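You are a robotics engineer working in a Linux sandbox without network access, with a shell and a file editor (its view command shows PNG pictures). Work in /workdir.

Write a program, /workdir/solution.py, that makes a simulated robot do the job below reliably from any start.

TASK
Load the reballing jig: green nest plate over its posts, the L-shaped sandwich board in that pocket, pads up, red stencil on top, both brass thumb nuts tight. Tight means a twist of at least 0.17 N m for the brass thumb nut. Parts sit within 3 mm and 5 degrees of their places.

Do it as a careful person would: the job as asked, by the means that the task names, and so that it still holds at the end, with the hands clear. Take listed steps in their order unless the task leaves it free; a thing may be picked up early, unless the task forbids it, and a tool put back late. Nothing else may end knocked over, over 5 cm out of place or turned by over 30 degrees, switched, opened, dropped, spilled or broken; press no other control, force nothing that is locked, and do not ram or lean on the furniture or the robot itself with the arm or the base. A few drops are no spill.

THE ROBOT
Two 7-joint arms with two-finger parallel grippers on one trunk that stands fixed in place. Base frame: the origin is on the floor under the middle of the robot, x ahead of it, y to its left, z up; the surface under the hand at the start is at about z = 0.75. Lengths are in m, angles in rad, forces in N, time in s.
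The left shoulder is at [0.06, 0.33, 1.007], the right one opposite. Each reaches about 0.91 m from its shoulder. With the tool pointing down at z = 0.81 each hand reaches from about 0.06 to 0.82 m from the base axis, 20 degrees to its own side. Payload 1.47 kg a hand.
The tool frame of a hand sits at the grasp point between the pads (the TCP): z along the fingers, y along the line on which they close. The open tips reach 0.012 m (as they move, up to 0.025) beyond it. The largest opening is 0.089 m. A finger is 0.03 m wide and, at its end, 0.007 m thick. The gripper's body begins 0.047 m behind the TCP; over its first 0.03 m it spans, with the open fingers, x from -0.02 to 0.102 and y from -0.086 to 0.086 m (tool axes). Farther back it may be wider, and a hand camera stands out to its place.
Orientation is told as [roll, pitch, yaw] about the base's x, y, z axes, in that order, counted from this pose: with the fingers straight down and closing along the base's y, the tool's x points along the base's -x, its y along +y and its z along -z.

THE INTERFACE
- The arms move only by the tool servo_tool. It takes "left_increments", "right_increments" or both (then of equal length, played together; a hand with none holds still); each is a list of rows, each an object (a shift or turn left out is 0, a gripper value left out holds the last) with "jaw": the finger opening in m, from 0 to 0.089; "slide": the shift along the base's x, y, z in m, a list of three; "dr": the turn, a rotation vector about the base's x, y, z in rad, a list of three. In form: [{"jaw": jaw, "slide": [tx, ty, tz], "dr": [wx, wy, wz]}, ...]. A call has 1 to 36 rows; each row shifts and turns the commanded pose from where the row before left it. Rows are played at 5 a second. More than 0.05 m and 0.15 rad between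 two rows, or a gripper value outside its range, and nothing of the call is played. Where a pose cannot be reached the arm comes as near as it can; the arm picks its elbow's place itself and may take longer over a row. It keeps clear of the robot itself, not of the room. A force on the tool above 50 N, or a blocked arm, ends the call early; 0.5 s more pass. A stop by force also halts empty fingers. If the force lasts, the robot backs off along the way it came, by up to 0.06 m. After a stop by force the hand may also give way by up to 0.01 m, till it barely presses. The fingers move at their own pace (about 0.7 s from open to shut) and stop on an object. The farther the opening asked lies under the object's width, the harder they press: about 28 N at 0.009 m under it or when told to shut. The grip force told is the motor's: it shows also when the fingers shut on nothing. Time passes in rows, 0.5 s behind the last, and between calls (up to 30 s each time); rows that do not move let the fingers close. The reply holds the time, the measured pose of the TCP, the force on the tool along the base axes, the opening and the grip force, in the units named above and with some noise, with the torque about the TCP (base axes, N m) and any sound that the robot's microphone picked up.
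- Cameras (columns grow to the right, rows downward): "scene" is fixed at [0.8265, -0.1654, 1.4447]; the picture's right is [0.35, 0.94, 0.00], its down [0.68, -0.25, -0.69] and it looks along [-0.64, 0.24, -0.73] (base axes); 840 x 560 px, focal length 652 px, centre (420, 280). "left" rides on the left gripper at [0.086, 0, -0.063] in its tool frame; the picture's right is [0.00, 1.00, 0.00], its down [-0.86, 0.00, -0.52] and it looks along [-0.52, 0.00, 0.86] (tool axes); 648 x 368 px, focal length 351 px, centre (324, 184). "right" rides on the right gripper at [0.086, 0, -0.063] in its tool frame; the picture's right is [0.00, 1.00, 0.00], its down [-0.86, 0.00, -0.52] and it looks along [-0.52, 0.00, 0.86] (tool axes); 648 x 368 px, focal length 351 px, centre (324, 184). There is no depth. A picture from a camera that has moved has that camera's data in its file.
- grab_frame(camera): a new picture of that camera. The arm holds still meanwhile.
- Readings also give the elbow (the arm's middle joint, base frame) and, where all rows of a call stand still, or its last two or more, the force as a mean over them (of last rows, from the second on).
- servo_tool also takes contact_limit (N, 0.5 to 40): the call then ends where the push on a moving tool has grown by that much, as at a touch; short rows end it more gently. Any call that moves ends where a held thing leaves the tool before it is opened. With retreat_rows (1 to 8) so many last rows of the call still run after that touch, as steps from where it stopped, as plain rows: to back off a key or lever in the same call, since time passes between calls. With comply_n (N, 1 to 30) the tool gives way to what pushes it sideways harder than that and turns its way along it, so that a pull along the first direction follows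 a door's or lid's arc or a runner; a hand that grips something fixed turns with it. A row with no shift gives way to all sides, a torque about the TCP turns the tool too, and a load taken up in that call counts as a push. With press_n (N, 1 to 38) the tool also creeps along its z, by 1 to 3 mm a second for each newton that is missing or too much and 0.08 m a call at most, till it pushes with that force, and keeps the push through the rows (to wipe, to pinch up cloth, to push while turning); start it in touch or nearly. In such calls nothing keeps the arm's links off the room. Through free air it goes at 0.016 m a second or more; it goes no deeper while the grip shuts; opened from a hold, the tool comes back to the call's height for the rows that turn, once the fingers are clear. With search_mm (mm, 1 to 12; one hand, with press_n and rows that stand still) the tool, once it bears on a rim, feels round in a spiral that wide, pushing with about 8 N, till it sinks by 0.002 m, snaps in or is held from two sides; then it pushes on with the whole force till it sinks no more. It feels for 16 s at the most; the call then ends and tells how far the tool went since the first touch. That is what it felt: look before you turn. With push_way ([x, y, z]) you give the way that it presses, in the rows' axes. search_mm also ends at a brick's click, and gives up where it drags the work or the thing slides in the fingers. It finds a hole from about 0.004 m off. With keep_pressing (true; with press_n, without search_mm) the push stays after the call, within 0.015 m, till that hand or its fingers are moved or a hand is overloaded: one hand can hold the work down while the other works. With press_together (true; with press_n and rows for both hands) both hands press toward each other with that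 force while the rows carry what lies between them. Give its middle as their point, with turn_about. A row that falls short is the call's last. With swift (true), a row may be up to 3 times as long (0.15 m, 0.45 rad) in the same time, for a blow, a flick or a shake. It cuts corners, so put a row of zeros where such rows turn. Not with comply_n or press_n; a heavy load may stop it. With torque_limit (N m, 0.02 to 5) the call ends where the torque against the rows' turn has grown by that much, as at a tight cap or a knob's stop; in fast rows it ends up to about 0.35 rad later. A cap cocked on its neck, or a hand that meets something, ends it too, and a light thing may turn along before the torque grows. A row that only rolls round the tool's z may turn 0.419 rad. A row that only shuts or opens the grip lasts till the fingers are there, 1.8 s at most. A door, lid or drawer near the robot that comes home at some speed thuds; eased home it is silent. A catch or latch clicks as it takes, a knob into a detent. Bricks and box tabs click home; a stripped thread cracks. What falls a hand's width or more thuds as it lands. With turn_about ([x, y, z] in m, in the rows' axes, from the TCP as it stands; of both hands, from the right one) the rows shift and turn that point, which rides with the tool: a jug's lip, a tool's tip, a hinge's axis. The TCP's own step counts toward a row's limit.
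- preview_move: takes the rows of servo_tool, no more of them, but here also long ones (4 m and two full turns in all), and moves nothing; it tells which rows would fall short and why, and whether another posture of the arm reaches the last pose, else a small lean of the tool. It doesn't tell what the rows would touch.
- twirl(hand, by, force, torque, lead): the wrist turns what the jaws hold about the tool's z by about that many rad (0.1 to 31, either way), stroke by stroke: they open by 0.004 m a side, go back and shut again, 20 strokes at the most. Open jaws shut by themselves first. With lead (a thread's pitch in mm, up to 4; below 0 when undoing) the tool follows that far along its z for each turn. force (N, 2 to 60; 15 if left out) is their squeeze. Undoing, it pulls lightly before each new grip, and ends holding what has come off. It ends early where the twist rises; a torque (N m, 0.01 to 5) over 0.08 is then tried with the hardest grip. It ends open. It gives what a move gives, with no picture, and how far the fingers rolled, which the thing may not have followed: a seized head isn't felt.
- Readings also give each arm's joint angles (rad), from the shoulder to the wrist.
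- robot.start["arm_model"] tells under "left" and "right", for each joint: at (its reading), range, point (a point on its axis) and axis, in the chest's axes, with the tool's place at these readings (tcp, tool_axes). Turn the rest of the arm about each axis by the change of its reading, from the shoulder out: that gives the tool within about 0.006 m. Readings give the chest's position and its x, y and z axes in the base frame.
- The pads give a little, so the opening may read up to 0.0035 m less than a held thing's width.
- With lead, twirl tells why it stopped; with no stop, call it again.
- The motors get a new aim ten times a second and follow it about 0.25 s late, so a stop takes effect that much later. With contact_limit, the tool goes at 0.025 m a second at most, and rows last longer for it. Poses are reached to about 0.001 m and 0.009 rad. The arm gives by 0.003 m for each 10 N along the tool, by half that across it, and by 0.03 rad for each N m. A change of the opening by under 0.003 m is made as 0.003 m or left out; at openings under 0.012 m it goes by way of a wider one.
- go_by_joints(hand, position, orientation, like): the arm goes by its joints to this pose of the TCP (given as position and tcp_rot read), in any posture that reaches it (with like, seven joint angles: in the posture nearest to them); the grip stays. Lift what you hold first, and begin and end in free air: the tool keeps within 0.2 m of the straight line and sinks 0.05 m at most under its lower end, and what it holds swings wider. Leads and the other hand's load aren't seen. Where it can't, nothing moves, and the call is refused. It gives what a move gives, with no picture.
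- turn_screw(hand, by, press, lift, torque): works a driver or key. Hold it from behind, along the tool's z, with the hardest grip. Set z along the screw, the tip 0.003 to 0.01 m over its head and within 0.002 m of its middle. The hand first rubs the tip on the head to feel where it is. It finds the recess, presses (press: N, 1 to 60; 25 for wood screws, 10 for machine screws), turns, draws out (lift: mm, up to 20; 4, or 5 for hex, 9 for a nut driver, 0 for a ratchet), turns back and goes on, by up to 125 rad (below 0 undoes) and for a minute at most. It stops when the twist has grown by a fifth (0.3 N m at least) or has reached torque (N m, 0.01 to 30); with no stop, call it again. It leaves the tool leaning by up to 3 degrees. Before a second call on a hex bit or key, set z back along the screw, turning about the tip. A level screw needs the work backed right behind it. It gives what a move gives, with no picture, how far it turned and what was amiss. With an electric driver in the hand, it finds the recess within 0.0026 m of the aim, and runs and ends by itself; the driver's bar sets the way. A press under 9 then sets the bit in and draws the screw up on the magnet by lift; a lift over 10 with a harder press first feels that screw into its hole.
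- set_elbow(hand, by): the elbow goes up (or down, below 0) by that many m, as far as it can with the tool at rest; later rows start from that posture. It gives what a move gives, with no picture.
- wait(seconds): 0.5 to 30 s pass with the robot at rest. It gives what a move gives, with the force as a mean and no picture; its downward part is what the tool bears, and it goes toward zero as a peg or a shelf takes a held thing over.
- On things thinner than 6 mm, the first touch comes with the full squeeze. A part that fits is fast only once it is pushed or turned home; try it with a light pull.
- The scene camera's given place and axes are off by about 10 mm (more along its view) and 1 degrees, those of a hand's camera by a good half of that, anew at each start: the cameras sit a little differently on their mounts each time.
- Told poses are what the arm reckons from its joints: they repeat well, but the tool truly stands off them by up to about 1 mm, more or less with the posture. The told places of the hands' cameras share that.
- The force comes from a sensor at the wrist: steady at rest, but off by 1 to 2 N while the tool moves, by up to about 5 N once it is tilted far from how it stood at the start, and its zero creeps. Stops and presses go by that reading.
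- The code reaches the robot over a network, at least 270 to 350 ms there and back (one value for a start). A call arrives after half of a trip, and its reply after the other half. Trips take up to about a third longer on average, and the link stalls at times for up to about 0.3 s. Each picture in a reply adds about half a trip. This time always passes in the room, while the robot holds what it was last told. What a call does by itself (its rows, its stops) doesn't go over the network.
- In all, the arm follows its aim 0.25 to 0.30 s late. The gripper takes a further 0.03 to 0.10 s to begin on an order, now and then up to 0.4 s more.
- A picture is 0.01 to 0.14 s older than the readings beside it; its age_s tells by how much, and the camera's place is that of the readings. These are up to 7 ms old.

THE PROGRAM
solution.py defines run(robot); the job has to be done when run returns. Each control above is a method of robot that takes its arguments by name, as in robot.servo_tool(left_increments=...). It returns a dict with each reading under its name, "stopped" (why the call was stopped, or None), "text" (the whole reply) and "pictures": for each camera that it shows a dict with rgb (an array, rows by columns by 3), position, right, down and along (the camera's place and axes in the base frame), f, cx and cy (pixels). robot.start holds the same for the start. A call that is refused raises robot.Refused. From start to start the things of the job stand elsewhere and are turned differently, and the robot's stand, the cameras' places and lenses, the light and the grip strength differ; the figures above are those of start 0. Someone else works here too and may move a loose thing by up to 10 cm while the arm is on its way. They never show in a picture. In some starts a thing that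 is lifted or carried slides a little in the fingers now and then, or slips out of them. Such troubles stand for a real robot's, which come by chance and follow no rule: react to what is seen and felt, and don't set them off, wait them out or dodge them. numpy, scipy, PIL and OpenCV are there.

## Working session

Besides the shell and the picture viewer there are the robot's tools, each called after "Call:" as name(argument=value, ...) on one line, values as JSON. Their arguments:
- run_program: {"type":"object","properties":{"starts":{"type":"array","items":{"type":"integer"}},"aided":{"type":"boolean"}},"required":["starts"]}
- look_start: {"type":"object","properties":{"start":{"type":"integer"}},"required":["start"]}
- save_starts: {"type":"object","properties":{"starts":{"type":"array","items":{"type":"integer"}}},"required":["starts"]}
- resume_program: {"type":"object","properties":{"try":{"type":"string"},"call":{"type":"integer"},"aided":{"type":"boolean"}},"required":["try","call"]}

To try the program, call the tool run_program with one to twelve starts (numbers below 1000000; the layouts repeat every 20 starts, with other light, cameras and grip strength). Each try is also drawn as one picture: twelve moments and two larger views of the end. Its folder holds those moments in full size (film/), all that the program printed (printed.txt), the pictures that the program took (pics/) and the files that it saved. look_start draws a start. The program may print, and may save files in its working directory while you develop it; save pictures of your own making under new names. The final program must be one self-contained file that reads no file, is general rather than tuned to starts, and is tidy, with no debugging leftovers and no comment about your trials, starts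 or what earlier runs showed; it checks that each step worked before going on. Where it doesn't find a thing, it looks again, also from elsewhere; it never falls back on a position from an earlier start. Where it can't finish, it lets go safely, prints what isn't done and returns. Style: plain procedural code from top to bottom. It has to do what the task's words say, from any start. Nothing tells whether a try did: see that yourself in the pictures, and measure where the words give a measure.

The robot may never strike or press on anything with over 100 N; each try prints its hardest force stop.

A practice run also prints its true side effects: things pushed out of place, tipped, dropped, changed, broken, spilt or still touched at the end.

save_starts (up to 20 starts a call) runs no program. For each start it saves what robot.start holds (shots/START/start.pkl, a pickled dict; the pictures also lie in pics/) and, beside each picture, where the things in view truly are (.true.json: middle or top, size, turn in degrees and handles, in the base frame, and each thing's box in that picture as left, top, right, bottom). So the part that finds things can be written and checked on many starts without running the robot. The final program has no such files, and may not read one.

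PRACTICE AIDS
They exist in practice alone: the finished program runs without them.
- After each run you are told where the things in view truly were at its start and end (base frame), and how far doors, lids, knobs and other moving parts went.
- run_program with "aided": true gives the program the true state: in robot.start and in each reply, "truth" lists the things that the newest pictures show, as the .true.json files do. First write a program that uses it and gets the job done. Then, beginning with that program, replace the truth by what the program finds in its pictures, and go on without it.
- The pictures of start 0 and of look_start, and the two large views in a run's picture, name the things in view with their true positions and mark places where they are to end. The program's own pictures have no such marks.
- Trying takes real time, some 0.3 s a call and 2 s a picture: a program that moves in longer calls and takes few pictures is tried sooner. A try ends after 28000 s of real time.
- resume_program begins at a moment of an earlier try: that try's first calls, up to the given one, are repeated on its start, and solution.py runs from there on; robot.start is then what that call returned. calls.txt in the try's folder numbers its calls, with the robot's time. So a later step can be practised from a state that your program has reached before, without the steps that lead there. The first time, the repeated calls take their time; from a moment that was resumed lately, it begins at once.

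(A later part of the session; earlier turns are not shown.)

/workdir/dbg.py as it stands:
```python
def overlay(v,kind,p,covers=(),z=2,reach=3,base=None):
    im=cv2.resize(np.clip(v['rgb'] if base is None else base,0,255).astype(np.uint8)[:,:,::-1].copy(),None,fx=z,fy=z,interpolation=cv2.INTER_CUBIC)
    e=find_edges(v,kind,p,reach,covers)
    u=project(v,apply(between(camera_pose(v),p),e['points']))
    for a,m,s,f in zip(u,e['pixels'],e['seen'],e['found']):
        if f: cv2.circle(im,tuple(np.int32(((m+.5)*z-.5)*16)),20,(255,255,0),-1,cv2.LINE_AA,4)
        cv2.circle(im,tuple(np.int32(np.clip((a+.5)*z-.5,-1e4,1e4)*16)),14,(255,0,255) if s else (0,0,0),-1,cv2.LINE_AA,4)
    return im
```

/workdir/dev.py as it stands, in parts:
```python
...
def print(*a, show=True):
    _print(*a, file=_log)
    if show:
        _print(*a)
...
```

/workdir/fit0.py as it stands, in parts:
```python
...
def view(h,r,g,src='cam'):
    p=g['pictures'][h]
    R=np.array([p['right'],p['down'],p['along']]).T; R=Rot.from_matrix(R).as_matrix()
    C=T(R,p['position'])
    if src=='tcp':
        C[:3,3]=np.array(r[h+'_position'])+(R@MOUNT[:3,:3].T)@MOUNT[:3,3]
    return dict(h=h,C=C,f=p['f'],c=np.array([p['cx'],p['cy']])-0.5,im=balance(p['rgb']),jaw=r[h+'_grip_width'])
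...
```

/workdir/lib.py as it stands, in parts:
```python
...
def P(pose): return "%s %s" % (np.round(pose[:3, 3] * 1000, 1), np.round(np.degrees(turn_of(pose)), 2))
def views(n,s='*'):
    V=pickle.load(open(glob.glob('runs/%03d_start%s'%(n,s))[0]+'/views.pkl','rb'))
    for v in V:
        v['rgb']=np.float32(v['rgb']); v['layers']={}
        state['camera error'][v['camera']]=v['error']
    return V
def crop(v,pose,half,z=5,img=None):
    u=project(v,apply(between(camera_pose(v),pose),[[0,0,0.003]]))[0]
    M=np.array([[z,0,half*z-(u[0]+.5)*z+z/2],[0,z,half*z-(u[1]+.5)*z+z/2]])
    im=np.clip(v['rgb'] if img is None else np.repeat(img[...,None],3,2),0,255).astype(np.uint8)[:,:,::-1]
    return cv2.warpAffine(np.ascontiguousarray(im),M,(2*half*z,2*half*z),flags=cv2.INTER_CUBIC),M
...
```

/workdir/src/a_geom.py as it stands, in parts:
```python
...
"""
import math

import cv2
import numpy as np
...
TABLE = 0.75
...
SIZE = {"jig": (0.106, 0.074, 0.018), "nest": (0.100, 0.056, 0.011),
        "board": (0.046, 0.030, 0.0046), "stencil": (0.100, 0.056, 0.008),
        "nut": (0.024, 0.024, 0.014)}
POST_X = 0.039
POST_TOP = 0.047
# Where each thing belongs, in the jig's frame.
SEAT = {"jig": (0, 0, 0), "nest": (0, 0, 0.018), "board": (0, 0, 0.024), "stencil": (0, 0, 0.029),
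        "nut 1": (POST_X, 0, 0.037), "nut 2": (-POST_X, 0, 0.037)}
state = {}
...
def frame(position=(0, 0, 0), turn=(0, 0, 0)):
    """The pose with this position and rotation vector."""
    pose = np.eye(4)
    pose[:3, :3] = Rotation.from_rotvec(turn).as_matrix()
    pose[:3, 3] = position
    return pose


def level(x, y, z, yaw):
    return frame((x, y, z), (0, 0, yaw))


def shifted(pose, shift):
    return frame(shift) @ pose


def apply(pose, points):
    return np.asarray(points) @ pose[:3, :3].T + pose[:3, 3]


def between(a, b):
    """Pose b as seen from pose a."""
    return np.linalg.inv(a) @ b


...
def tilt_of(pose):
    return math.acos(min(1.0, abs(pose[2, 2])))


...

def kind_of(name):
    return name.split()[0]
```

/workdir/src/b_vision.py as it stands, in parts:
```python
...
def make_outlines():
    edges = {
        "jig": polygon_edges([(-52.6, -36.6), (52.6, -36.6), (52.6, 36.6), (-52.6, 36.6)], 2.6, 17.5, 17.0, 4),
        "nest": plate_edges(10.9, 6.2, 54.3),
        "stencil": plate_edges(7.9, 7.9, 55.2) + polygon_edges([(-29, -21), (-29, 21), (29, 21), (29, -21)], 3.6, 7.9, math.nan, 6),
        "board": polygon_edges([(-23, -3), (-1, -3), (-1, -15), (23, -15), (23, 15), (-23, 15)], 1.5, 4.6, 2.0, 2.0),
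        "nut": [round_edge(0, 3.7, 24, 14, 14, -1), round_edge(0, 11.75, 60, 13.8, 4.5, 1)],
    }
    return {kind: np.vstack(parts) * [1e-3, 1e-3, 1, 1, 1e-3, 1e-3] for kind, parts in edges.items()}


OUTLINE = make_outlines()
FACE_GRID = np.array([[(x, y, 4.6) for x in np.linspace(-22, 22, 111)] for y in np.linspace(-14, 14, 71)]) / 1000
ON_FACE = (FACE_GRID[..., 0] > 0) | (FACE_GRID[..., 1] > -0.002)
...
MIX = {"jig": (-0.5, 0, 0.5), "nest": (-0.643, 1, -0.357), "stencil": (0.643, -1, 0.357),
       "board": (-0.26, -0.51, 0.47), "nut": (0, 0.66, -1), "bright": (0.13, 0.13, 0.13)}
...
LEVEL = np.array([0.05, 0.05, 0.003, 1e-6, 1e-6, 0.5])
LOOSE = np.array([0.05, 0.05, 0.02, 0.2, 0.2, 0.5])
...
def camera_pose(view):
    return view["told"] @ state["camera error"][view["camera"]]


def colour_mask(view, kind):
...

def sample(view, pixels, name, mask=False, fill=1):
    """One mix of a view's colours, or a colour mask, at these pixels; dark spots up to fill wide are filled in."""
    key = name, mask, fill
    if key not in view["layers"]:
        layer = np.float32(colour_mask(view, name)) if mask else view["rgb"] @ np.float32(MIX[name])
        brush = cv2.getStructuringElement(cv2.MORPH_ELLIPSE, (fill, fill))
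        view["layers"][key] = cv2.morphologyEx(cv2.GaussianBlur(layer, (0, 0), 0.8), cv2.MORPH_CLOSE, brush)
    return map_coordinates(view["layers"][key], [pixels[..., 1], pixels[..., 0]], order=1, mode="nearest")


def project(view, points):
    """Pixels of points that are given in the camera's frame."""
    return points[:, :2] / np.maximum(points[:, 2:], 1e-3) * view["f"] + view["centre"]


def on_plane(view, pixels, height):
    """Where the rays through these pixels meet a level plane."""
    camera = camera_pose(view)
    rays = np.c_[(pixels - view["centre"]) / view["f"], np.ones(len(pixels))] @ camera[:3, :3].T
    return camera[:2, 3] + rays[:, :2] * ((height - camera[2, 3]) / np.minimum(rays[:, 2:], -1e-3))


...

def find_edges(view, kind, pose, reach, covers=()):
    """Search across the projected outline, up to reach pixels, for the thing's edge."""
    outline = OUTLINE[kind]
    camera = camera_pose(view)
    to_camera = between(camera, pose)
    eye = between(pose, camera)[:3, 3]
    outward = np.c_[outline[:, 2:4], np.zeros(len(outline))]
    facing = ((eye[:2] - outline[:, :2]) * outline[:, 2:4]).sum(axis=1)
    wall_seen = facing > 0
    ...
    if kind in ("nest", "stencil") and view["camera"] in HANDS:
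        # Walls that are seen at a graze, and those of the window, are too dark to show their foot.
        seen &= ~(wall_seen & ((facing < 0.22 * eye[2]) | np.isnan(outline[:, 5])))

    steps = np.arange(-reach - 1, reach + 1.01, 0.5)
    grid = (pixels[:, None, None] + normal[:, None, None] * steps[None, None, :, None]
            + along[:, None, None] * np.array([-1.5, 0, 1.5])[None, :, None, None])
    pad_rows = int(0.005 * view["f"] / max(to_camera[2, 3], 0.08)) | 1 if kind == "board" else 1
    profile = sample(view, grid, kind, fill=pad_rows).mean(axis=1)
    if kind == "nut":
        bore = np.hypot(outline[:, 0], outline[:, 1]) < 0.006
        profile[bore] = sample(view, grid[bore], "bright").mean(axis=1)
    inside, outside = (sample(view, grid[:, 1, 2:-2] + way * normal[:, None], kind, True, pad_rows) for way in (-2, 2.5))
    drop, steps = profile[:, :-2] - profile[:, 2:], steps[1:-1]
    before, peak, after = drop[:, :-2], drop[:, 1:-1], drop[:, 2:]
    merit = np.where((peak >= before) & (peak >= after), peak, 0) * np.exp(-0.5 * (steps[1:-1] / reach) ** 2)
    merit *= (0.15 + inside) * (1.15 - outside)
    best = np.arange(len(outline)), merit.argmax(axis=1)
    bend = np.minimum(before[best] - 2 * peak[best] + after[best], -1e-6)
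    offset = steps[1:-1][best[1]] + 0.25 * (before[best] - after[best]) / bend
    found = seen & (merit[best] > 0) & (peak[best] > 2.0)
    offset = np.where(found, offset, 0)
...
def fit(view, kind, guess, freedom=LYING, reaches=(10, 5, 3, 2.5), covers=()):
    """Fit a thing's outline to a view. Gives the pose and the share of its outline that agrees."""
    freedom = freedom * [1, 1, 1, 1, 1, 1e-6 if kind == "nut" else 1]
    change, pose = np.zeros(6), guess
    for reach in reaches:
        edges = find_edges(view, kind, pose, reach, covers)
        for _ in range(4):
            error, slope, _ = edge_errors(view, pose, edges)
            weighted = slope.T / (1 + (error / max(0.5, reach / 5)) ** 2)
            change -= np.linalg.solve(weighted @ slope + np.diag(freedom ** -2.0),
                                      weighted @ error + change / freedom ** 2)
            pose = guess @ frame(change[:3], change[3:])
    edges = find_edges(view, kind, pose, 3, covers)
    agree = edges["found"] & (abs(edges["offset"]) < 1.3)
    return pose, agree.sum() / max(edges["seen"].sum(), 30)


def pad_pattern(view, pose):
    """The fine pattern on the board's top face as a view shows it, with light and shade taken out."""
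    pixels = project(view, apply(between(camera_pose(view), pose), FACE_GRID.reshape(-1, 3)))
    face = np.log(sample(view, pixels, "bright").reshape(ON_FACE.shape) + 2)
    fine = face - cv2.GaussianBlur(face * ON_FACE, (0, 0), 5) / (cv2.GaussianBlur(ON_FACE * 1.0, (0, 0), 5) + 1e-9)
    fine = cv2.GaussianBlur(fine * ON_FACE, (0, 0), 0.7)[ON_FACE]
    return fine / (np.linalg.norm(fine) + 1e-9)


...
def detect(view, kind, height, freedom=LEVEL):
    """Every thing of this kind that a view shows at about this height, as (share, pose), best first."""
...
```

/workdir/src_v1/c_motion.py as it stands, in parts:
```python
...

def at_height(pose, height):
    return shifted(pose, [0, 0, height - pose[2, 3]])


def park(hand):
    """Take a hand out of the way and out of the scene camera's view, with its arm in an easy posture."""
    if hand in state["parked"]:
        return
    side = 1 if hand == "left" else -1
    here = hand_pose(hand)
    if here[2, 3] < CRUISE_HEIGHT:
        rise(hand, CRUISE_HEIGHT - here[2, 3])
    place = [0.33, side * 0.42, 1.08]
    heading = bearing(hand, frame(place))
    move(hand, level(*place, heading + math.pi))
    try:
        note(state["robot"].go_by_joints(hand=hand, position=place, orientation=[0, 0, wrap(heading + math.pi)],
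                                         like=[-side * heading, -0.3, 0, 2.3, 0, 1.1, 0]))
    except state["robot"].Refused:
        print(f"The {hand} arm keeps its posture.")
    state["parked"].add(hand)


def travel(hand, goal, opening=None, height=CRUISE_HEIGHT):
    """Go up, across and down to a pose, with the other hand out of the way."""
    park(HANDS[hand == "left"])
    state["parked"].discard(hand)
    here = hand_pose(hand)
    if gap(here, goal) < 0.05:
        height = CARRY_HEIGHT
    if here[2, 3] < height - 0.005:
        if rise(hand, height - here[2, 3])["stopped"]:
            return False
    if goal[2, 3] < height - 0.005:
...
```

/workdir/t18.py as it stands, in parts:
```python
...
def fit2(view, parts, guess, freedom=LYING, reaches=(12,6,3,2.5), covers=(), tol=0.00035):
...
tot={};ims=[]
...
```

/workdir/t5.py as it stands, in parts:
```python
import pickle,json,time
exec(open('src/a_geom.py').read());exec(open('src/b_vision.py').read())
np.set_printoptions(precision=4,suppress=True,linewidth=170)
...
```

```bash
cd /workdir; python - <<'E'
s=open('t17.py').read().split("            for rep in range(3):")[0]
s+='''            if held[1]!='nut' and v['hand'][2,3]<0.83:
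                a,_=fit2(v,[(kind,SEAT[kind][2])],jig,covers=cov); b,_=fit2(v,[('jig',0)],jig,covers=cov)
                d=v['hand'][:3,:3].T@(b[:3,3]-a[:3,3])*1e3
                tot.setdefault((run,s,held[1]),[]).append(d[:2])
for k,a in tot.items(): print(k,np.round(np.mean(a,0),2))
'''
open('t18.py','w').write(s)
E
python t18.py; grep -h -E "seated nest" -B4 runs/012_start25/printed.txt runs/013_start2[36]/printed.txt | cut -c1-200; grep -h -E "searched" runs/012_start25/printed.txt runs/013_start2[2346]/printed.txt | cut -c1-330
```

```text
(12, 20, 'board') [ 0.43 -0.07]
(12, 25, 'board') [ 0.34 -0.48]
(12, 25, 'stencil') [ 0.35 -0.44]
(13, 22, 'board') [ 0.6  -0.22]
(13, 22, 'stencil') [0.06 0.4 ]
(13, 23, 'board') [0.67 0.3 ]
(13, 23, 'stencil') [-0.   -0.27]
(13, 24, 'board') [ 0.33 -0.25]
(13, 24, 'stencil') [ 0.48 -0.44]
(13, 26, 'board') [ 0.38 -0.53]
(13, 26, 'stencil') [0.27 0.24]
(13, 27, 'board') [ 0.56 -0.44]
(13, 27, 'stencil') [-0.19  0.09]
(14, 21, 'board') [0.41 0.33]
(14, 21, 'stencil') [ 0.36 -0.07]
[241] #24 in hand nest left [678.1   3.1 800. ] [ 0.07 -0.07 90.03] share 1.00 | [ -0.7  -0.1 -23.7] [ -0.13   0.18 179.93]
[241] #25 measure jig left [678.    3.1 750. ] [-0.    0.   89.85] share 1.00 | [ 0.3 -0.  -0. ] [ 0.    0.   -0.14]
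[244] lowered nest 0.0272 [-0.2, 0.2, -0.9] [0.02, -0.05, 0.01] stopped in row 8 (left hand): the force on the tool changed by as much as was asked; the commanded pose now lies on the row's line, as f
[248] searched 0.0006 ['the left tool went since the first touch: [-0.0005, 0.0005, -0.0149]', 'stopped in row 2 (left hand): it sank and bears again, or is held from two sides; the commanded pose is 
[254] #26 seated nest left [677.7   3.9 769.2] [ 0.64 -0.21 89.17] share 1.00 | [0.8 0.3 1.2] [ 0.28 -0.54 -0.67]
--
[141] #8 in hand nest left [416.1  18.2 799.3] [ 0.17 -0.08 90.15] share 0.99 | [  0.5   0.1 -23.6] [ -0.02   0.27 179.93]
[141] #9 measure jig left [415.6  18.4 750. ] [-0.    0.   90.06] share 1.00 | [-0.2 -0.2  0. ] [-0.   -0.    0.14]
[144] lowered nest 0.0277 [-0.2, 0.2, -0.6] [0.05, 0.05, -0.01] stopped in row 6 (left hand): the force on the tool changed by as much as was asked; the commanded pose now lies on the row's line, as f
[148] searched 0.0 ['the left tool went since the first touch: [-0.0009, 0.0003, -0.0276]', 'stopped in row 2 (left hand): it sank and bears again, or is held from two sides; the commanded pose is now
[156] #10 seated nest left [415.4  18.8 768.8] [ 0.37 -0.35 89.77] share 0.99 | [0.4 0.2 0.8] [ 0.01 -0.46 -0.29]
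--
[125] #8 in hand nest left [415.7  71.5 799.7] [ 0.02 -0.11 90.17] share 0.96 | [ -0.6   0.2 -22.8] [   0.31   -0.36 -179.93]
[125] #9 measure jig left [415.7  71.7 750. ] [-0.    0.   89.93] share 1.00 | [-0.2 -0.   0. ] [ 0.   -0.    0.04]
[128] lowered nest 0.0287 [0.2, 0.5, -1.1] [-0.06, 0.04, -0.01] stopped in row 6 (left hand): the force on the tool changed by as much as was asked; the commanded pose now lies on the row's line, as f
[132] searched 0.0006 ['the left tool went since the first touch: [-0.0004, 0.0007, -0.0276]', 'stopped in row 2 (left hand): it sank and bears again, or is held from two sides; the commanded pose is 
[139] #10 seated nest left [416.   72.7 769.5] [ 0.53 -0.45 89.43] share 0.99 | [ 1.  -0.3  1.5] [ 0.05 -0.63 -0.5 ]
[248] searched 0.0006 ['the left tool went since the first touch: [-0.0005, 0.0005, -0.0149]', 'stopped in row 2 (left hand): it sank and bears again, or is held from two sides; the commanded pose is now the measured one']
[478] searched -0.0024 ['the left tool went since the first touch: [-0.0016, 0.0032, -0.0028]', 'stopped in row 2 (left hand): it sank and bears again, or is held from two sides; the commanded pose is now the measured one']
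[285] searched -0.0026 ['the right tool went since the first touch: [-0.0021, 0.0015, -0.0059]']
[148] searched 0.0 ['the left tool went since the first touch: [-0.0009, 0.0003, -0.0276]', 'stopped in row 2 (left hand): it sank and bears again, or is held from two sides; the commanded pose is now the measured one']
[244] searched -0.0007 ['the left tool went since the first touch: [-0.0011, -0.0006, -0.0149]', 'stopped in row 2 (left hand): it sank and bears again, or is held from two sides; the commanded pose is now the measured one']
[239] searched -0.0025 ['the right tool went since the first touch: [-0.0002, -0.0014, -0.0023]']
[304] searched -0.0028 ['the left tool went since the first touch: [-0.0009, 0.0005, -0.0052]']
[132] searched 0.0006 ['the left tool went since the first touch: [-0.0004, 0.0007, -0.0276]', 'stopped in row 2 (left hand): it sank and bears again, or is held from two sides; the commanded pose is now the measured one']
```

```bash
cd /workdir; cat > t19.py <<'E'
from lib import *
V=views(13,21)
ims=[]
for t in (392.6,399.4,414.3,545.5,550.9,569.4,574.1,617.7):
    v=min([x for x in V if x['camera']!='scene'],key=lambda x:abs(x['time']-t+0.3))
    p=level(0.463,0.013,0.776,0.45)
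    a,_=crop(v,p,80,3); b,_=crop(v,p,80,3,img=colour_mask(v,'board')*255.)
    ims.append(np.vstack([a,b]))
    print(t,[[ (round(s,2),P(q)) for s,q in detect(v,'board',TABLE+h,LOOSE)] for h in (0.018,0.032)])
cv2.imwrite('v/a.png',np.vstack([np.hstack(ims[:4]),np.hstack(ims[4:])])[::1]); im=cv2.imread('v/a.png'); cv2.imwrite('v/a.png',cv2.resize(im,None,fx=.7,fy=.7,interpolation=cv2.INTER_AREA))
E
python t19.py
```

```text
392.6 [[(np.float64(0.72), '[462.4  12.3 776.5] [-19.25   0.56  29.03]')], [(np.float64(0.73), '[462.4  12.2 776.5] [-19.39   1.04  29.22]')]]
399.4 [[(np.float64(0.43), '[464.9  15.6 782.7] [-27.74  -7.25  39.94]')], [(np.float64(0.79), '[453.5  10.3 763.8] [-17.72   9.05  30.39]')]]
414.3 [[(np.float64(0.53), '[464.6  11.9 787. ] [-38.54  -8.81  24.28]')], [(np.float64(0.54), '[460.7  13.7 771.4] [-18.19  -0.59  27.28]')]]
545.5 [[(np.float64(0.45), '[488.   14.1 753. ] [ -4.46 -13.61 116.63]')], [(np.float64(0.45), '[451.7   2.4 793.3] [-6.06 -9.46 -2.99]')]]
550.9 [[(np.float64(0.68), '[471.1  13.9 761. ] [ -8.99 -15.27  21.89]')], [(np.float64(0.66), '[477.8  22.  750.5] [-0.07  1.74 29.4 ]')]]
569.4 [[(np.float64(0.4), '[477.4   9.  761.5] [-16.38   5.91 176.16]')], [(np.float64(0.59), '[457.8  14.4 790.2] [ -7.58   6.72 -60.53]')]]
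574.1 [[(np.float64(0.75), '[477.3  17.3 757.5] [ -6.78 -13.9   23.39]')], [(np.float64(0.75), '[477.3  17.2 757.8] [ -6.94 -13.85  23.36]')]]
617.7 [[(np.float64(0.55), '[493.7  37.8 749.9] [ -0.99  -0.79 -89.67]')], [(np.float64(0.42), '[475.8   7.4 754.3] [-23.37  21.19 172.65]')]]
```

View /workdir/v/a.png

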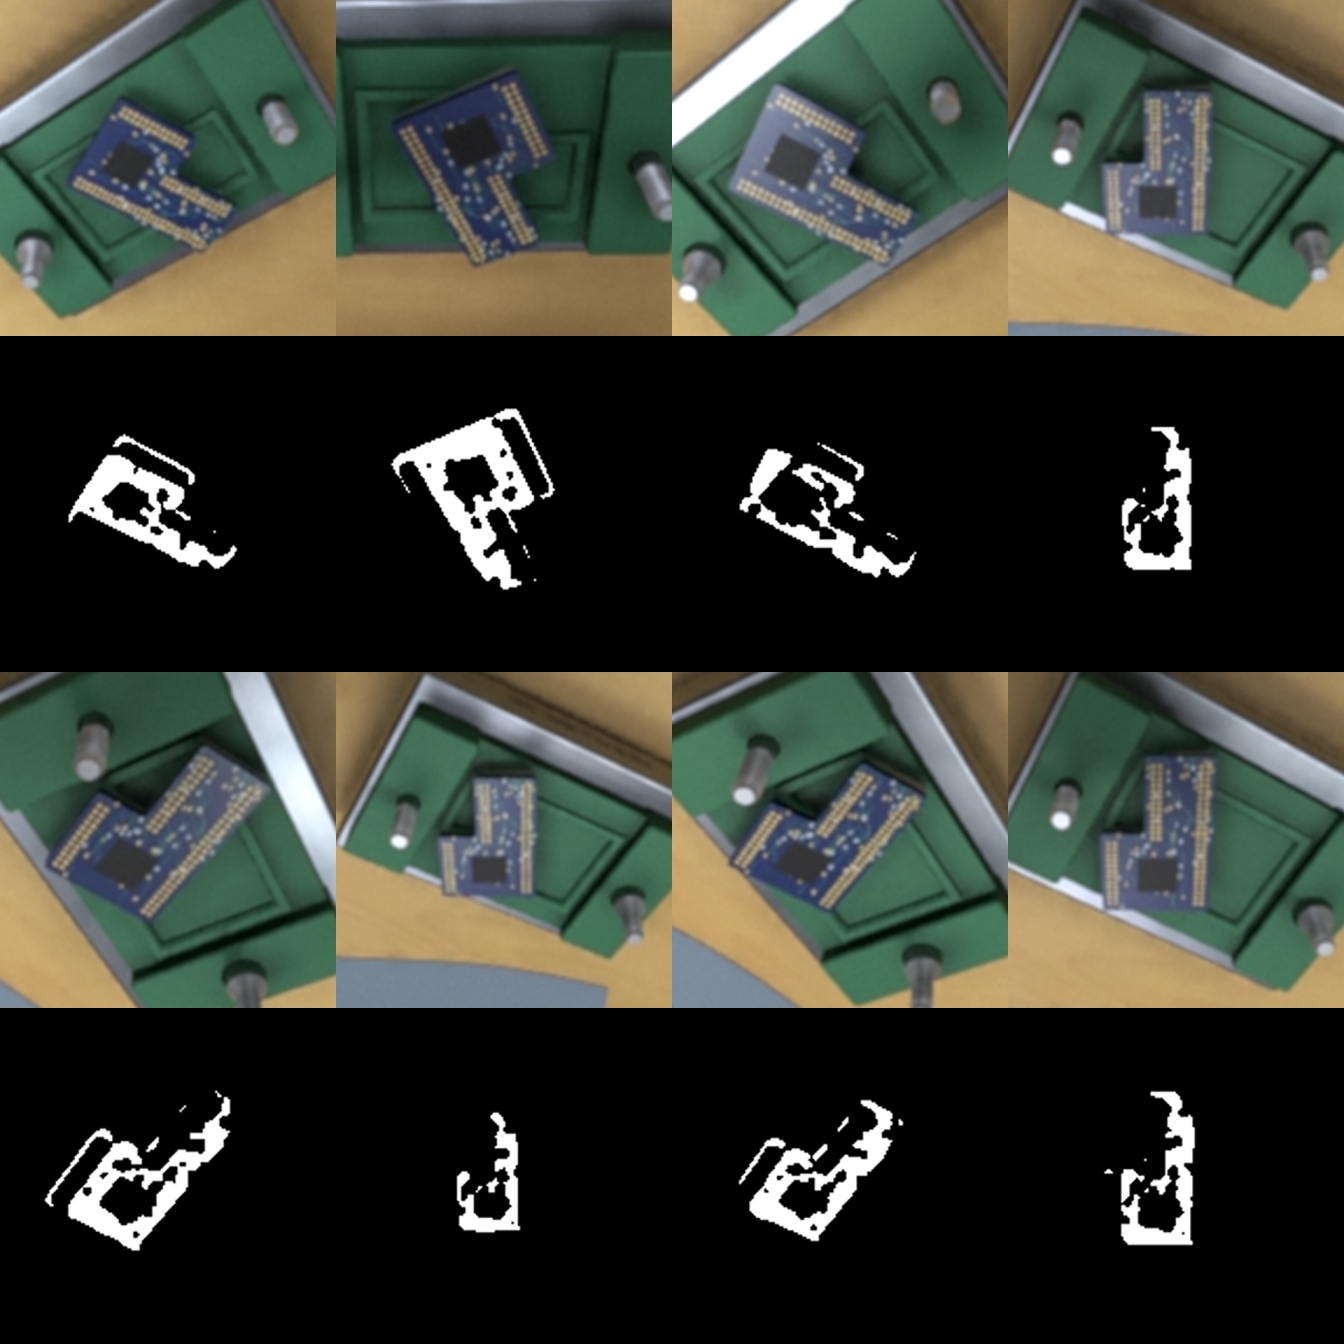

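```bash
cd /workdir; cat > solution.py <<'E'
def run(robot):
    print([l for l in robot.start["text"].split("\n") if "left" not in l[:4] and ("right_pos" in l or "right_contact" in l or "stopp" in l or "right_grip" in l or "sound" in l)])
E
```

```text
(no output)
```

Call:
resume_program(try="013_start21", call=106)

```text
start 21: the program ran to its end; ended at 234 s after 0 calls; force stops 0; side effects: none; picture: runs/018_start21/film.png
truly, at the start (base frame, m): green nest plate middle [0.377, 0.17, 0.755], turned 15.0 degrees; sandwich board middle [0.482, 0.176, 0.752], turned 120.0 degrees; red stencil middle [0.471, -0.241, 0.754], turned -10.0 degrees; brass thumb nut middle [0.406, -0.098, 0.757], turned -179.0 degrees; brass thumb nut middle [0.322, 0.01, 0.757], turned -49.0 degrees; board brush middle [0.59, -0.178, 0.753], turned 121.0 degrees; drinking glass middle [0.562, 0.305, 0.793], turned 90.0 degrees; reballing jig middle [0.465, 0.02, 0.774], turned -90.0 degrees; press weight middle [0.665, -0.24, 0.776], turned 66.0 degrees; old phone screen middle [0.61, -0.385, 0.751], turned 90.0 degrees; battery charger plug middle [0.63, 0.39, 0.806], turned 0.0 degrees; steel parts dish middle [0.665, -0.065, 0.758], turned 90.0 degrees; polishing cloth middle [0.614, 0.056, 0.75], its own corners [[0.699, 0.016, 0.751], [0.653, 0.136, 0.75], [0.532, 0.096, 0.751], [0.578, -0.024, 0.75]], 100% lying open; battery charger cord middle [0.705, 0.293, 0.759]
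truly, at the end (base frame, m): green nest plate middle [0.463, 0.006, 0.793], turned -88.0 degrees; sandwich board middle [0.482, 0.176, 0.752], turned 120.0 degrees; red stencil middle [0.471, -0.241, 0.754], turned -10.0 degrees; brass thumb nut middle [0.406, -0.098, 0.757], turned -179.0 degrees; brass thumb nut middle [0.322, 0.01, 0.757], turned -49.0 degrees; reballing jig middle [0.465, 0.02, 0.774], turned -90.0 degrees; polishing cloth middle [0.614, 0.056, 0.75], its own corners [[0.699, 0.016, 0.751], [0.653, 0.136, 0.75], [0.532, 0.096, 0.751], [0.578, -0.024, 0.75]], 100% lying open; steel parts dish middle [0.665, -0.065, 0.758], turned 90.0 degrees; board brush middle [0.59, -0.178, 0.753], turned 121.0 degrees; drinking glass middle [0.562, 0.305, 0.793], turned 90.0 degrees; press weight middle [0.665, -0.24, 0.776], turned 66.0 degrees; spare battery middle [0.75, 0.145, 0.752], turned 93.0 degrees; spare battery middle [0.745, 0.225, 0.752], turned 86.0 degrees; battery charger cord middle [0.705, 0.293, 0.759]; battery charger plug middle [0.63, 0.39, 0.806], turned 0.0 degrees; blunt opening shim middle [0.787, -0.23, 0.754], turned 90.0 degrees
truly, parts that move: third right small parts cabinet drawer slides from 0 (shut) to 125 (open) mm: 0 at the start, 0 to 0 on the way, 0 at the end; left mat lid turns from 0 (shut) to 150 (open) degrees: -0 at the start, -0 to -0 on the way, -0 at the end
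['right_position: [0.4636, 0.0022, 0.84]', 'right_contact_force: [0.1, 0.3, -0.3]', 'right_grip_width: 0.0409', 'stopped in row 14 (right hand): the held thing left the tool; the commanded pose is now the measured one']
```

```bash
cd /workdir; rm -rf src_v2; cp -r src src_v2; python - <<'E'
import re
s=open('src/a_geom.py').read()
s=s.replace('''POST_X = 0.039
''','''# The boxes that each kind of thing is made of, as two corners in mm.
SOLIDS = {"jig": [(-53, -37, 0, 53, 37, 18), (34, -5, 0, 44, 5, 47), (-43, -4, 0, -35, 4, 47)],
          "nest": [(-50, -28, 0, 50, 28, 6.2), (29, -28, 0, 50, 28, 11), (-50, -28, 0, -29, 28, 11),
                   (-25.5, -5.5, 0, 25.5, 17.5, 8.2), (-3.5, -17.5, 0, 25.5, 0, 8.2)],
          "board": [(-23, -3, 0, 23, 15, 4.6), (-1, -15, 0, 23, 0, 4.6)],
          "stencil": [(-50, -28, 0, 50, 28, 8)],
          "nut": [(-12, -12, 4.5, 12, 12, 14), (-7, -7, 0, 7, 7, 4.5)]}
POST_X = 0.039
''')
s=s.replace("math.acos(min(1.0, abs(pose[2, 2])))","math.acos(np.clip(pose[2, 2], -1, 1))")
s=s.replace('''def kind_of(name):
    return name.split()[0]
''','''def at_height(pose, height):
    return shifted(pose, [0, 0, height - pose[2, 3]])


def kind_of(name):
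    return name.split()[0]


def boxes_of(name, pose, margin=(0, 0, 0)):
    """A thing in this pose as boxes (pose, low corner, high corner), grown by a margin."""
    return [(pose, solid[:3] - margin, solid[3:] + margin) for solid in np.array(SOLIDS[kind_of(name)]) / 1000]


def corners_of(name, pose):
    return apply(pose, [corner for _, low, high in boxes_of(name, pose) for corner in product(*zip(low, high))])


def crossing(starts, ways, box):
    """After how many of their ways these lines enter a box and leave it. One that misses it leaves first."""
    pose, low, high = box
    starts, ways = apply(np.linalg.inv(pose), starts), ways @ pose[:3, :3] + 1e-12
    a, b = (low - starts) / ways, (high - starts) / ways
    return np.minimum(a, b).max(axis=-1), np.maximum(a, b).min(axis=-1)


def covered(eye, points, boxes):
    """Which points have one of the boxes between them and the eye."""
    hidden = np.zeros(len(points), bool)
    for box in boxes:
        enter, leave = crossing(eye, points - eye, box)
        hidden |= (enter < leave) & (enter > 0) & (enter < 0.99)
    return hidden
''')
s=s.replace("import math\n","import math\nfrom itertools import product\n")
open('src/a_geom.py','w').write(s)

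s=open('src/b_vision.py').read()
s=s.replace("(-52.6, -36.6), (52.6, -36.6), (52.6, 36.6), (-52.6, 36.6)","(-52.3, -36.6), (52.3, -36.6), (52.3, 36.6), (-52.3, 36.6)")
a=s.index("def sample("); b=s.index("def project(")
s=s[:a]+'''def layer(view, name, mask=False, fill=1):
    """One mix of a view's colours, or a colour mask, with dark spots up to fill pixels wide filled in."""
    key = name, mask, fill
    if key not in view["layers"]:
        image = np.float32(colour_mask(view, name)) if mask else view["rgb"] @ np.float32(MIX[name])
        brush = cv2.getStructuringElement(cv2.MORPH_ELLIPSE, (fill, fill))
        view["layers"][key] = cv2.morphologyEx(cv2.GaussianBlur(image, (0, 0), 0.8), cv2.MORPH_CLOSE, brush)
    return view["layers"][key]


def sample(image, pixels):
    return map_coordinates(image, [pixels[..., 1], pixels[..., 0]], order=1, mode="nearest")


'''+s[b:]
a=s.index("def on_plane("); b=s.index("def find_edges(")
s=s[:a]+'''def on_plane(view, pixels, plane):
    """Where the rays through these pixels meet the x-y plane of a pose, in that pose's frame."""
    camera = between(plane, camera_pose(view))
    rays = np.c_[(pixels - view["centre"]) / view["f"], np.ones(len(pixels))] @ camera[:3, :3].T
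    return camera[:2, 3] - rays[:, :2] * camera[2, 3] / np.minimum(rays[:, 2:], -1e-3)


def along_ray(view, pose, height):
    """A pose moved along the camera's line of sight to this height."""
    ray = pose[:3, 3] - camera_pose(view)[:3, 3]
    return shifted(pose, ray * (height - pose[2, 3]) / ray[2])


def pixels_per_metre(view, pose):
    return view["f"] / max(math.dist(camera_pose(view)[:3, 3], pose[:3, 3]), 0.08)


'''+s[b:]
s=s.replace("sample(view, grid, kind, fill=pad_rows).mean(axis=1)","sample(layer(view, kind, fill=pad_rows), grid).mean(axis=1)")
s=s.replace('sample(view, grid[bore], "bright")','sample(layer(view, "bright"), grid[bore])')
s=s.replace('''    inside, outside = (sample(view, grid[:, 1, 2:-2] + way * normal[:, None], kind, True, pad_rows) for way in (-2, 2.5))
''','''    mask = layer(view, kind, True, pad_rows)
    inside, outside = (sample(mask, grid[:, 1, 2:-2] + way * normal[:, None]) for way in (-2, 2.5))
''')
s=s.replace('''    change, pose = np.zeros(6), guess
    for reach in reaches:''','''    slack = 0.00035 * pixels_per_metre(view, guess)
    change, pose = np.zeros(6), guess
    for reach in reaches:''')
s=s.replace("max(0.5, reach / 5)","max(0.5, slack, reach / 5)").replace('abs(edges["offset"]) < 1.3','abs(edges["offset"]) < max(1.3, 2 * slack)')
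a=s.index("def pad_pattern(")
s=s[:a]+'''def face_image(view, pose, half, step):
    """The log of the brightness on the plane of the board's face, up to half (x, y) from its middle."""
    corner = between(camera_pose(view), pose @ frame((-half[0], -half[1], SIZE["board"][2])))
    lens = np.array([[view["f"], 0, view["centre"][0]], [0, view["f"], view["centre"][1]], [0, 0, 1]])
    size = [round(2 * reach / step) + 1 for reach in half]
    return np.log(2 + cv2.warpPerspective(layer(view, "bright"), lens @ (corner[:3, [0, 1, 3]] * [step, step, 1]), size,
                                          flags=cv2.INTER_LINEAR | cv2.WARP_INVERSE_MAP, borderMode=cv2.BORDER_REPLICATE))


def pad_pattern(view, pose):
    """The fine pattern on the board's top face as a view shows it, with light and shade taken out."""
    face = face_image(view, pose, FACE, FACE_STEP)
    fine = face - cv2.GaussianBlur(face * ON_FACE, (0, 0), 5) / (cv2.GaussianBlur(ON_FACE, (0, 0), 5) + 1e-9)
    fine = cv2.GaussianBlur(fine * ON_FACE, (0, 0), 0.7) * ON_FACE
    return fine.ravel() / (np.linalg.norm(fine) + 1e-9)


def match_pads(view, guess, reach):
    """Slide a pose up to reach along its face to where the pads match best. Gives the match and the pose."""
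    step = 2 * FACE_STEP
    pattern = cv2.GaussianBlur(state["pads"].reshape(ON_FACE.shape), (0, 0), 1.5)[::2, ::2]
    image = face_image(view, guess, FACE + reach, step)
    image = cv2.GaussianBlur(image - cv2.GaussianBlur(image, (0, 0), 2.5), (0, 0), 0.7)
    _, match, _, place = cv2.minMaxLoc(cv2.matchTemplate(image, pattern, cv2.TM_CCOEFF_NORMED))
    return match, guess @ frame((place[0] * step - reach, place[1] * step - reach, 0))


def fit_pads(view, guesses, reach=0.004):
    """Fit the board's pose by its pads as they were seen on the bench. Also gives how alike the patterns are."""
    eye = camera_pose(view)[:3, 3]
    matches = [match_pads(view, shifted(guess, depth * (guess[:3, 3] - eye)), reach)
               for guess in guesses for depth in (0, -0.05, 0.05)]
    steps = np.diag([2e-4] * 3 + [1e-2] * 3)
    fits = []
    for _, pose in sorted(matches, key=lambda item: -item[0])[:8]:
        for _ in range(12):
            slopes = [pad_pattern(view, pose @ frame(*np.split(step, 2)))
                      - pad_pattern(view, pose @ frame(*np.split(-step, 2))) for step in steps]
            solved = np.linalg.lstsq(np.c_[np.transpose(slopes), state["pads"]], -pad_pattern(view, pose), rcond=None)[0]
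            pose = pose @ frame(*np.split(2 * steps @ solved[:6], 2))
        fits.append((pose, pad_pattern(view, pose) @ state["pads"]))
    return max(fits, key=lambda item: item[1])


def blobs(view, kind, height):
    """The patches of a kind's colour: each one's contour, and a level pose at its middle and this height."""
    scale = view["f"] / (camera_pose(view)[2, 3] - height) * 0.8
    brush = np.ones((max(3, int(0.004 * scale) | 1),) * 2, np.uint8)
    mask = cv2.morphologyEx(colour_mask(view, kind), cv2.MORPH_OPEN if kind == "jig" else cv2.MORPH_CLOSE, brush)
    contours = [contour[:, 0].astype(float) for contour in cv2.findContours(mask, cv2.RETR_EXTERNAL, cv2.CHAIN_APPROX_NONE)[0]]
    return [(contour, level(*on_plane(view, contour, frame((0, 0, height))).mean(axis=0), height, 0))
            for contour in contours if len(contour) >= 20]


def lay_on(view, kind, contour, plane):
    """The pose on a plane in which a thing would have this contour, and how badly its size agrees; or None."""
    length, width, top = SIZE[kind]
    ground = on_plane(view, contour, plane @ frame((0, 0, top * (1.0 if kind == "jig" else 0.6))))
    centre, sides, angle = cv2.minAreaRect(ground.astype(np.float32))
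    if not (0.7 * length < max(sides) < 1.15 * length + 0.015 and 0.6 * width < min(sides) < 1.15 * width + 0.015):
        return None
    yaw = math.radians(angle) + (math.pi / 2 if sides[1] > sides[0] else 0)
    return math.hypot(max(sides) - length - top / 3, min(sides) - width - top / 3), plane @ level(*centre, 0, yaw)


def fit_turned(view, kind, guess, freedom):
    """The best fit among the turns that a thing's contour leaves open."""
    turns = {"nut": [0], "jig": [0], "board": np.arange(12) * math.pi / 6}.get(kind, [0, math.pi])
    span = 0.008 * pixels_per_metre(view, guess)
    reaches = (max(5, round(span)), max(4, round(span / 2)), 3, 2.5)
    return max((fit(view, kind, guess @ level(0, 0, 0, turn), freedom, reaches) for turn in turns), key=lambda item: item[1])


def detect(view, kind, height):
    """Every thing of this kind that a view shows lying level at this height, as (pose, share)."""
    laid = [lay_on(view, kind, contour, middle) for contour, middle in blobs(view, kind, height)]
    fits = [fit_turned(view, kind, guess, LEVEL) for _, guess in filter(None, laid)]
    return [(along_ray(view, pose, height), share) for pose, share in fits]


def detect_askew(view, kind):
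    """Every thing of this kind that a view shows at any slope, on the bench or on something, as (pose, share)."""
    found = []
    for contour, middle in blobs(view, kind, TABLE + 0.018):
        planes = [along_ray(view, middle, TABLE + height) @ frame(turn=slope)
                  for height in (0.005, 0.02, 0.035) for slope in SLOPES]
        laid = sorted(filter(None, (lay_on(view, kind, contour, plane) for plane in planes)), key=lambda item: item[0])
        if laid and kind == "board" and state["pads"] is not None:
            guesses = [middle @ frame(turn=slope) @ level(0, 0, 0, yaw)
                       for slope in SLOPES for yaw in np.arange(48) * math.pi / 24]
            found.append(fit_pads(view, guesses, 0.016))
        elif laid:
            found.append(max((fit_turned(view, kind, guess, LOOSE) for _, guess in laid[:12]), key=lambda item: item[1]))
    return found
'''
a=s.index("FACE_GRID ="); b=s.index("WOOD =")
s=s[:a]+'''# The part of the board's face by whose pads it is known: half its length and width, and the L within that.
FACE, FACE_STEP = np.array([0.022, 0.014]), 0.0004
ON_FACE = np.float32([[x > 0 or y > -2 for x in np.linspace(-22, 22, 111)] for y in np.linspace(-14, 14, 71)])
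# Slopes to try for a thing that has fallen, as rotation vectors.
SLOPES = [(tilt * math.cos(way), tilt * math.sin(way), 0) for tilt, count in ((0, 1), (0.3, 6), (0.6, 12), (0.9, 16))
          for way in np.arange(count) * 2 * math.pi / count]
'''+s[b:]
open('src/b_vision.py','w').write(s)
E
cat > t19.py <<'E'
from lib import *
import time
V=views(13,21)
def at(t): return min([x for x in V if x['camera']!='scene'],key=lambda x:abs(x['time']-t+0.3))
state['pads']=pad_pattern(at(368.3),level(0.4799,0.1765,0.75,np.radians(-59.75)))
for t in (363.9,379.1,392.6,399.4,414.3,420.4,428.2,545.5,550.9,569.4,574.1,617.7):
    t0=time.time(); r=detect_askew(at(t),'board')
    print(t,[(P(q),round(float(s),2)) for q,s in r],'%.1fs'%(time.time()-t0))
for t in (237.9,240.7,252.6,255.4,180.9):
    t0=time.time(); r=detect_askew(at(t),'nest')
    print(t,[(P(q),round(float(s),2)) for q,s in r],'%.1fs'%(time.time()-t0))
E
python t19.py
```

```text
363.9 [('[479.8 176.4 749.2] [ -0.18   0.03 -59.63]', 0.95)] 4.6s
379.1 [('[505.7 143.8 780.2] [-29.47 -22.66 -73.34]', 0.37)] 4.2s
392.6 [('[460.1  16.  774.8] [-0.01 -0.22 25.23]', 0.92)] 4.4s
399.4 [('[460.5  15.5 775.3] [ 0.43 -0.14 25.32]', 0.95)] 4.3s
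414.3 [('[461.   16.1 775.6] [ 0.17 -1.02 25.14]', 0.9)] 4.4s
420.4 [('[461.1  15.5 776.1] [ 0.06 -0.67 25.34]', 0.97)] 4.4s
428.2 [('[460.5  15.9 775.1] [-0.27 -0.24 25.3 ]', 0.91)] 4.2s
545.5 [('[465.    7.7 775.2] [ 0.41 -0.34 28.61]', 0.89)] 4.4s
550.9 [('[464.2   8.  775.5] [ 0.12 -0.14 28.64]', 0.95)] 4.1s
569.4 [('[465.5   8.3 774.7] [ 0.31 -0.3  28.76]', 0.88)] 4.2s
574.1 [('[464.7   8.5 775.5] [ 0.09 -0.12 28.63]', 0.93)] 4.1s
617.7 [('[464.7   7.8 774.9] [-0.23 -0.03 28.68]', 0.92)] 4.4s
237.9 [('[463.5   2.  788.3] [-18.6   18.1   90.23]', 1.0)] 0.3s
240.7 [('[463.4   2.5 788.8] [-18.05  18.45  90.15]', 0.97)] 0.3s
252.6 [('[461.4   3.3 788.4] [-18.9   18.08  90.49]', 0.93)] 0.3s
255.4 [('[461.4   2.8 789. ] [-19.26  18.79  90.54]', 0.99)] 0.3s
180.9 [('[385.5 154.1 750.3] [   0.08   -0.2  -174.06]', 1.0)] 0.3s
```

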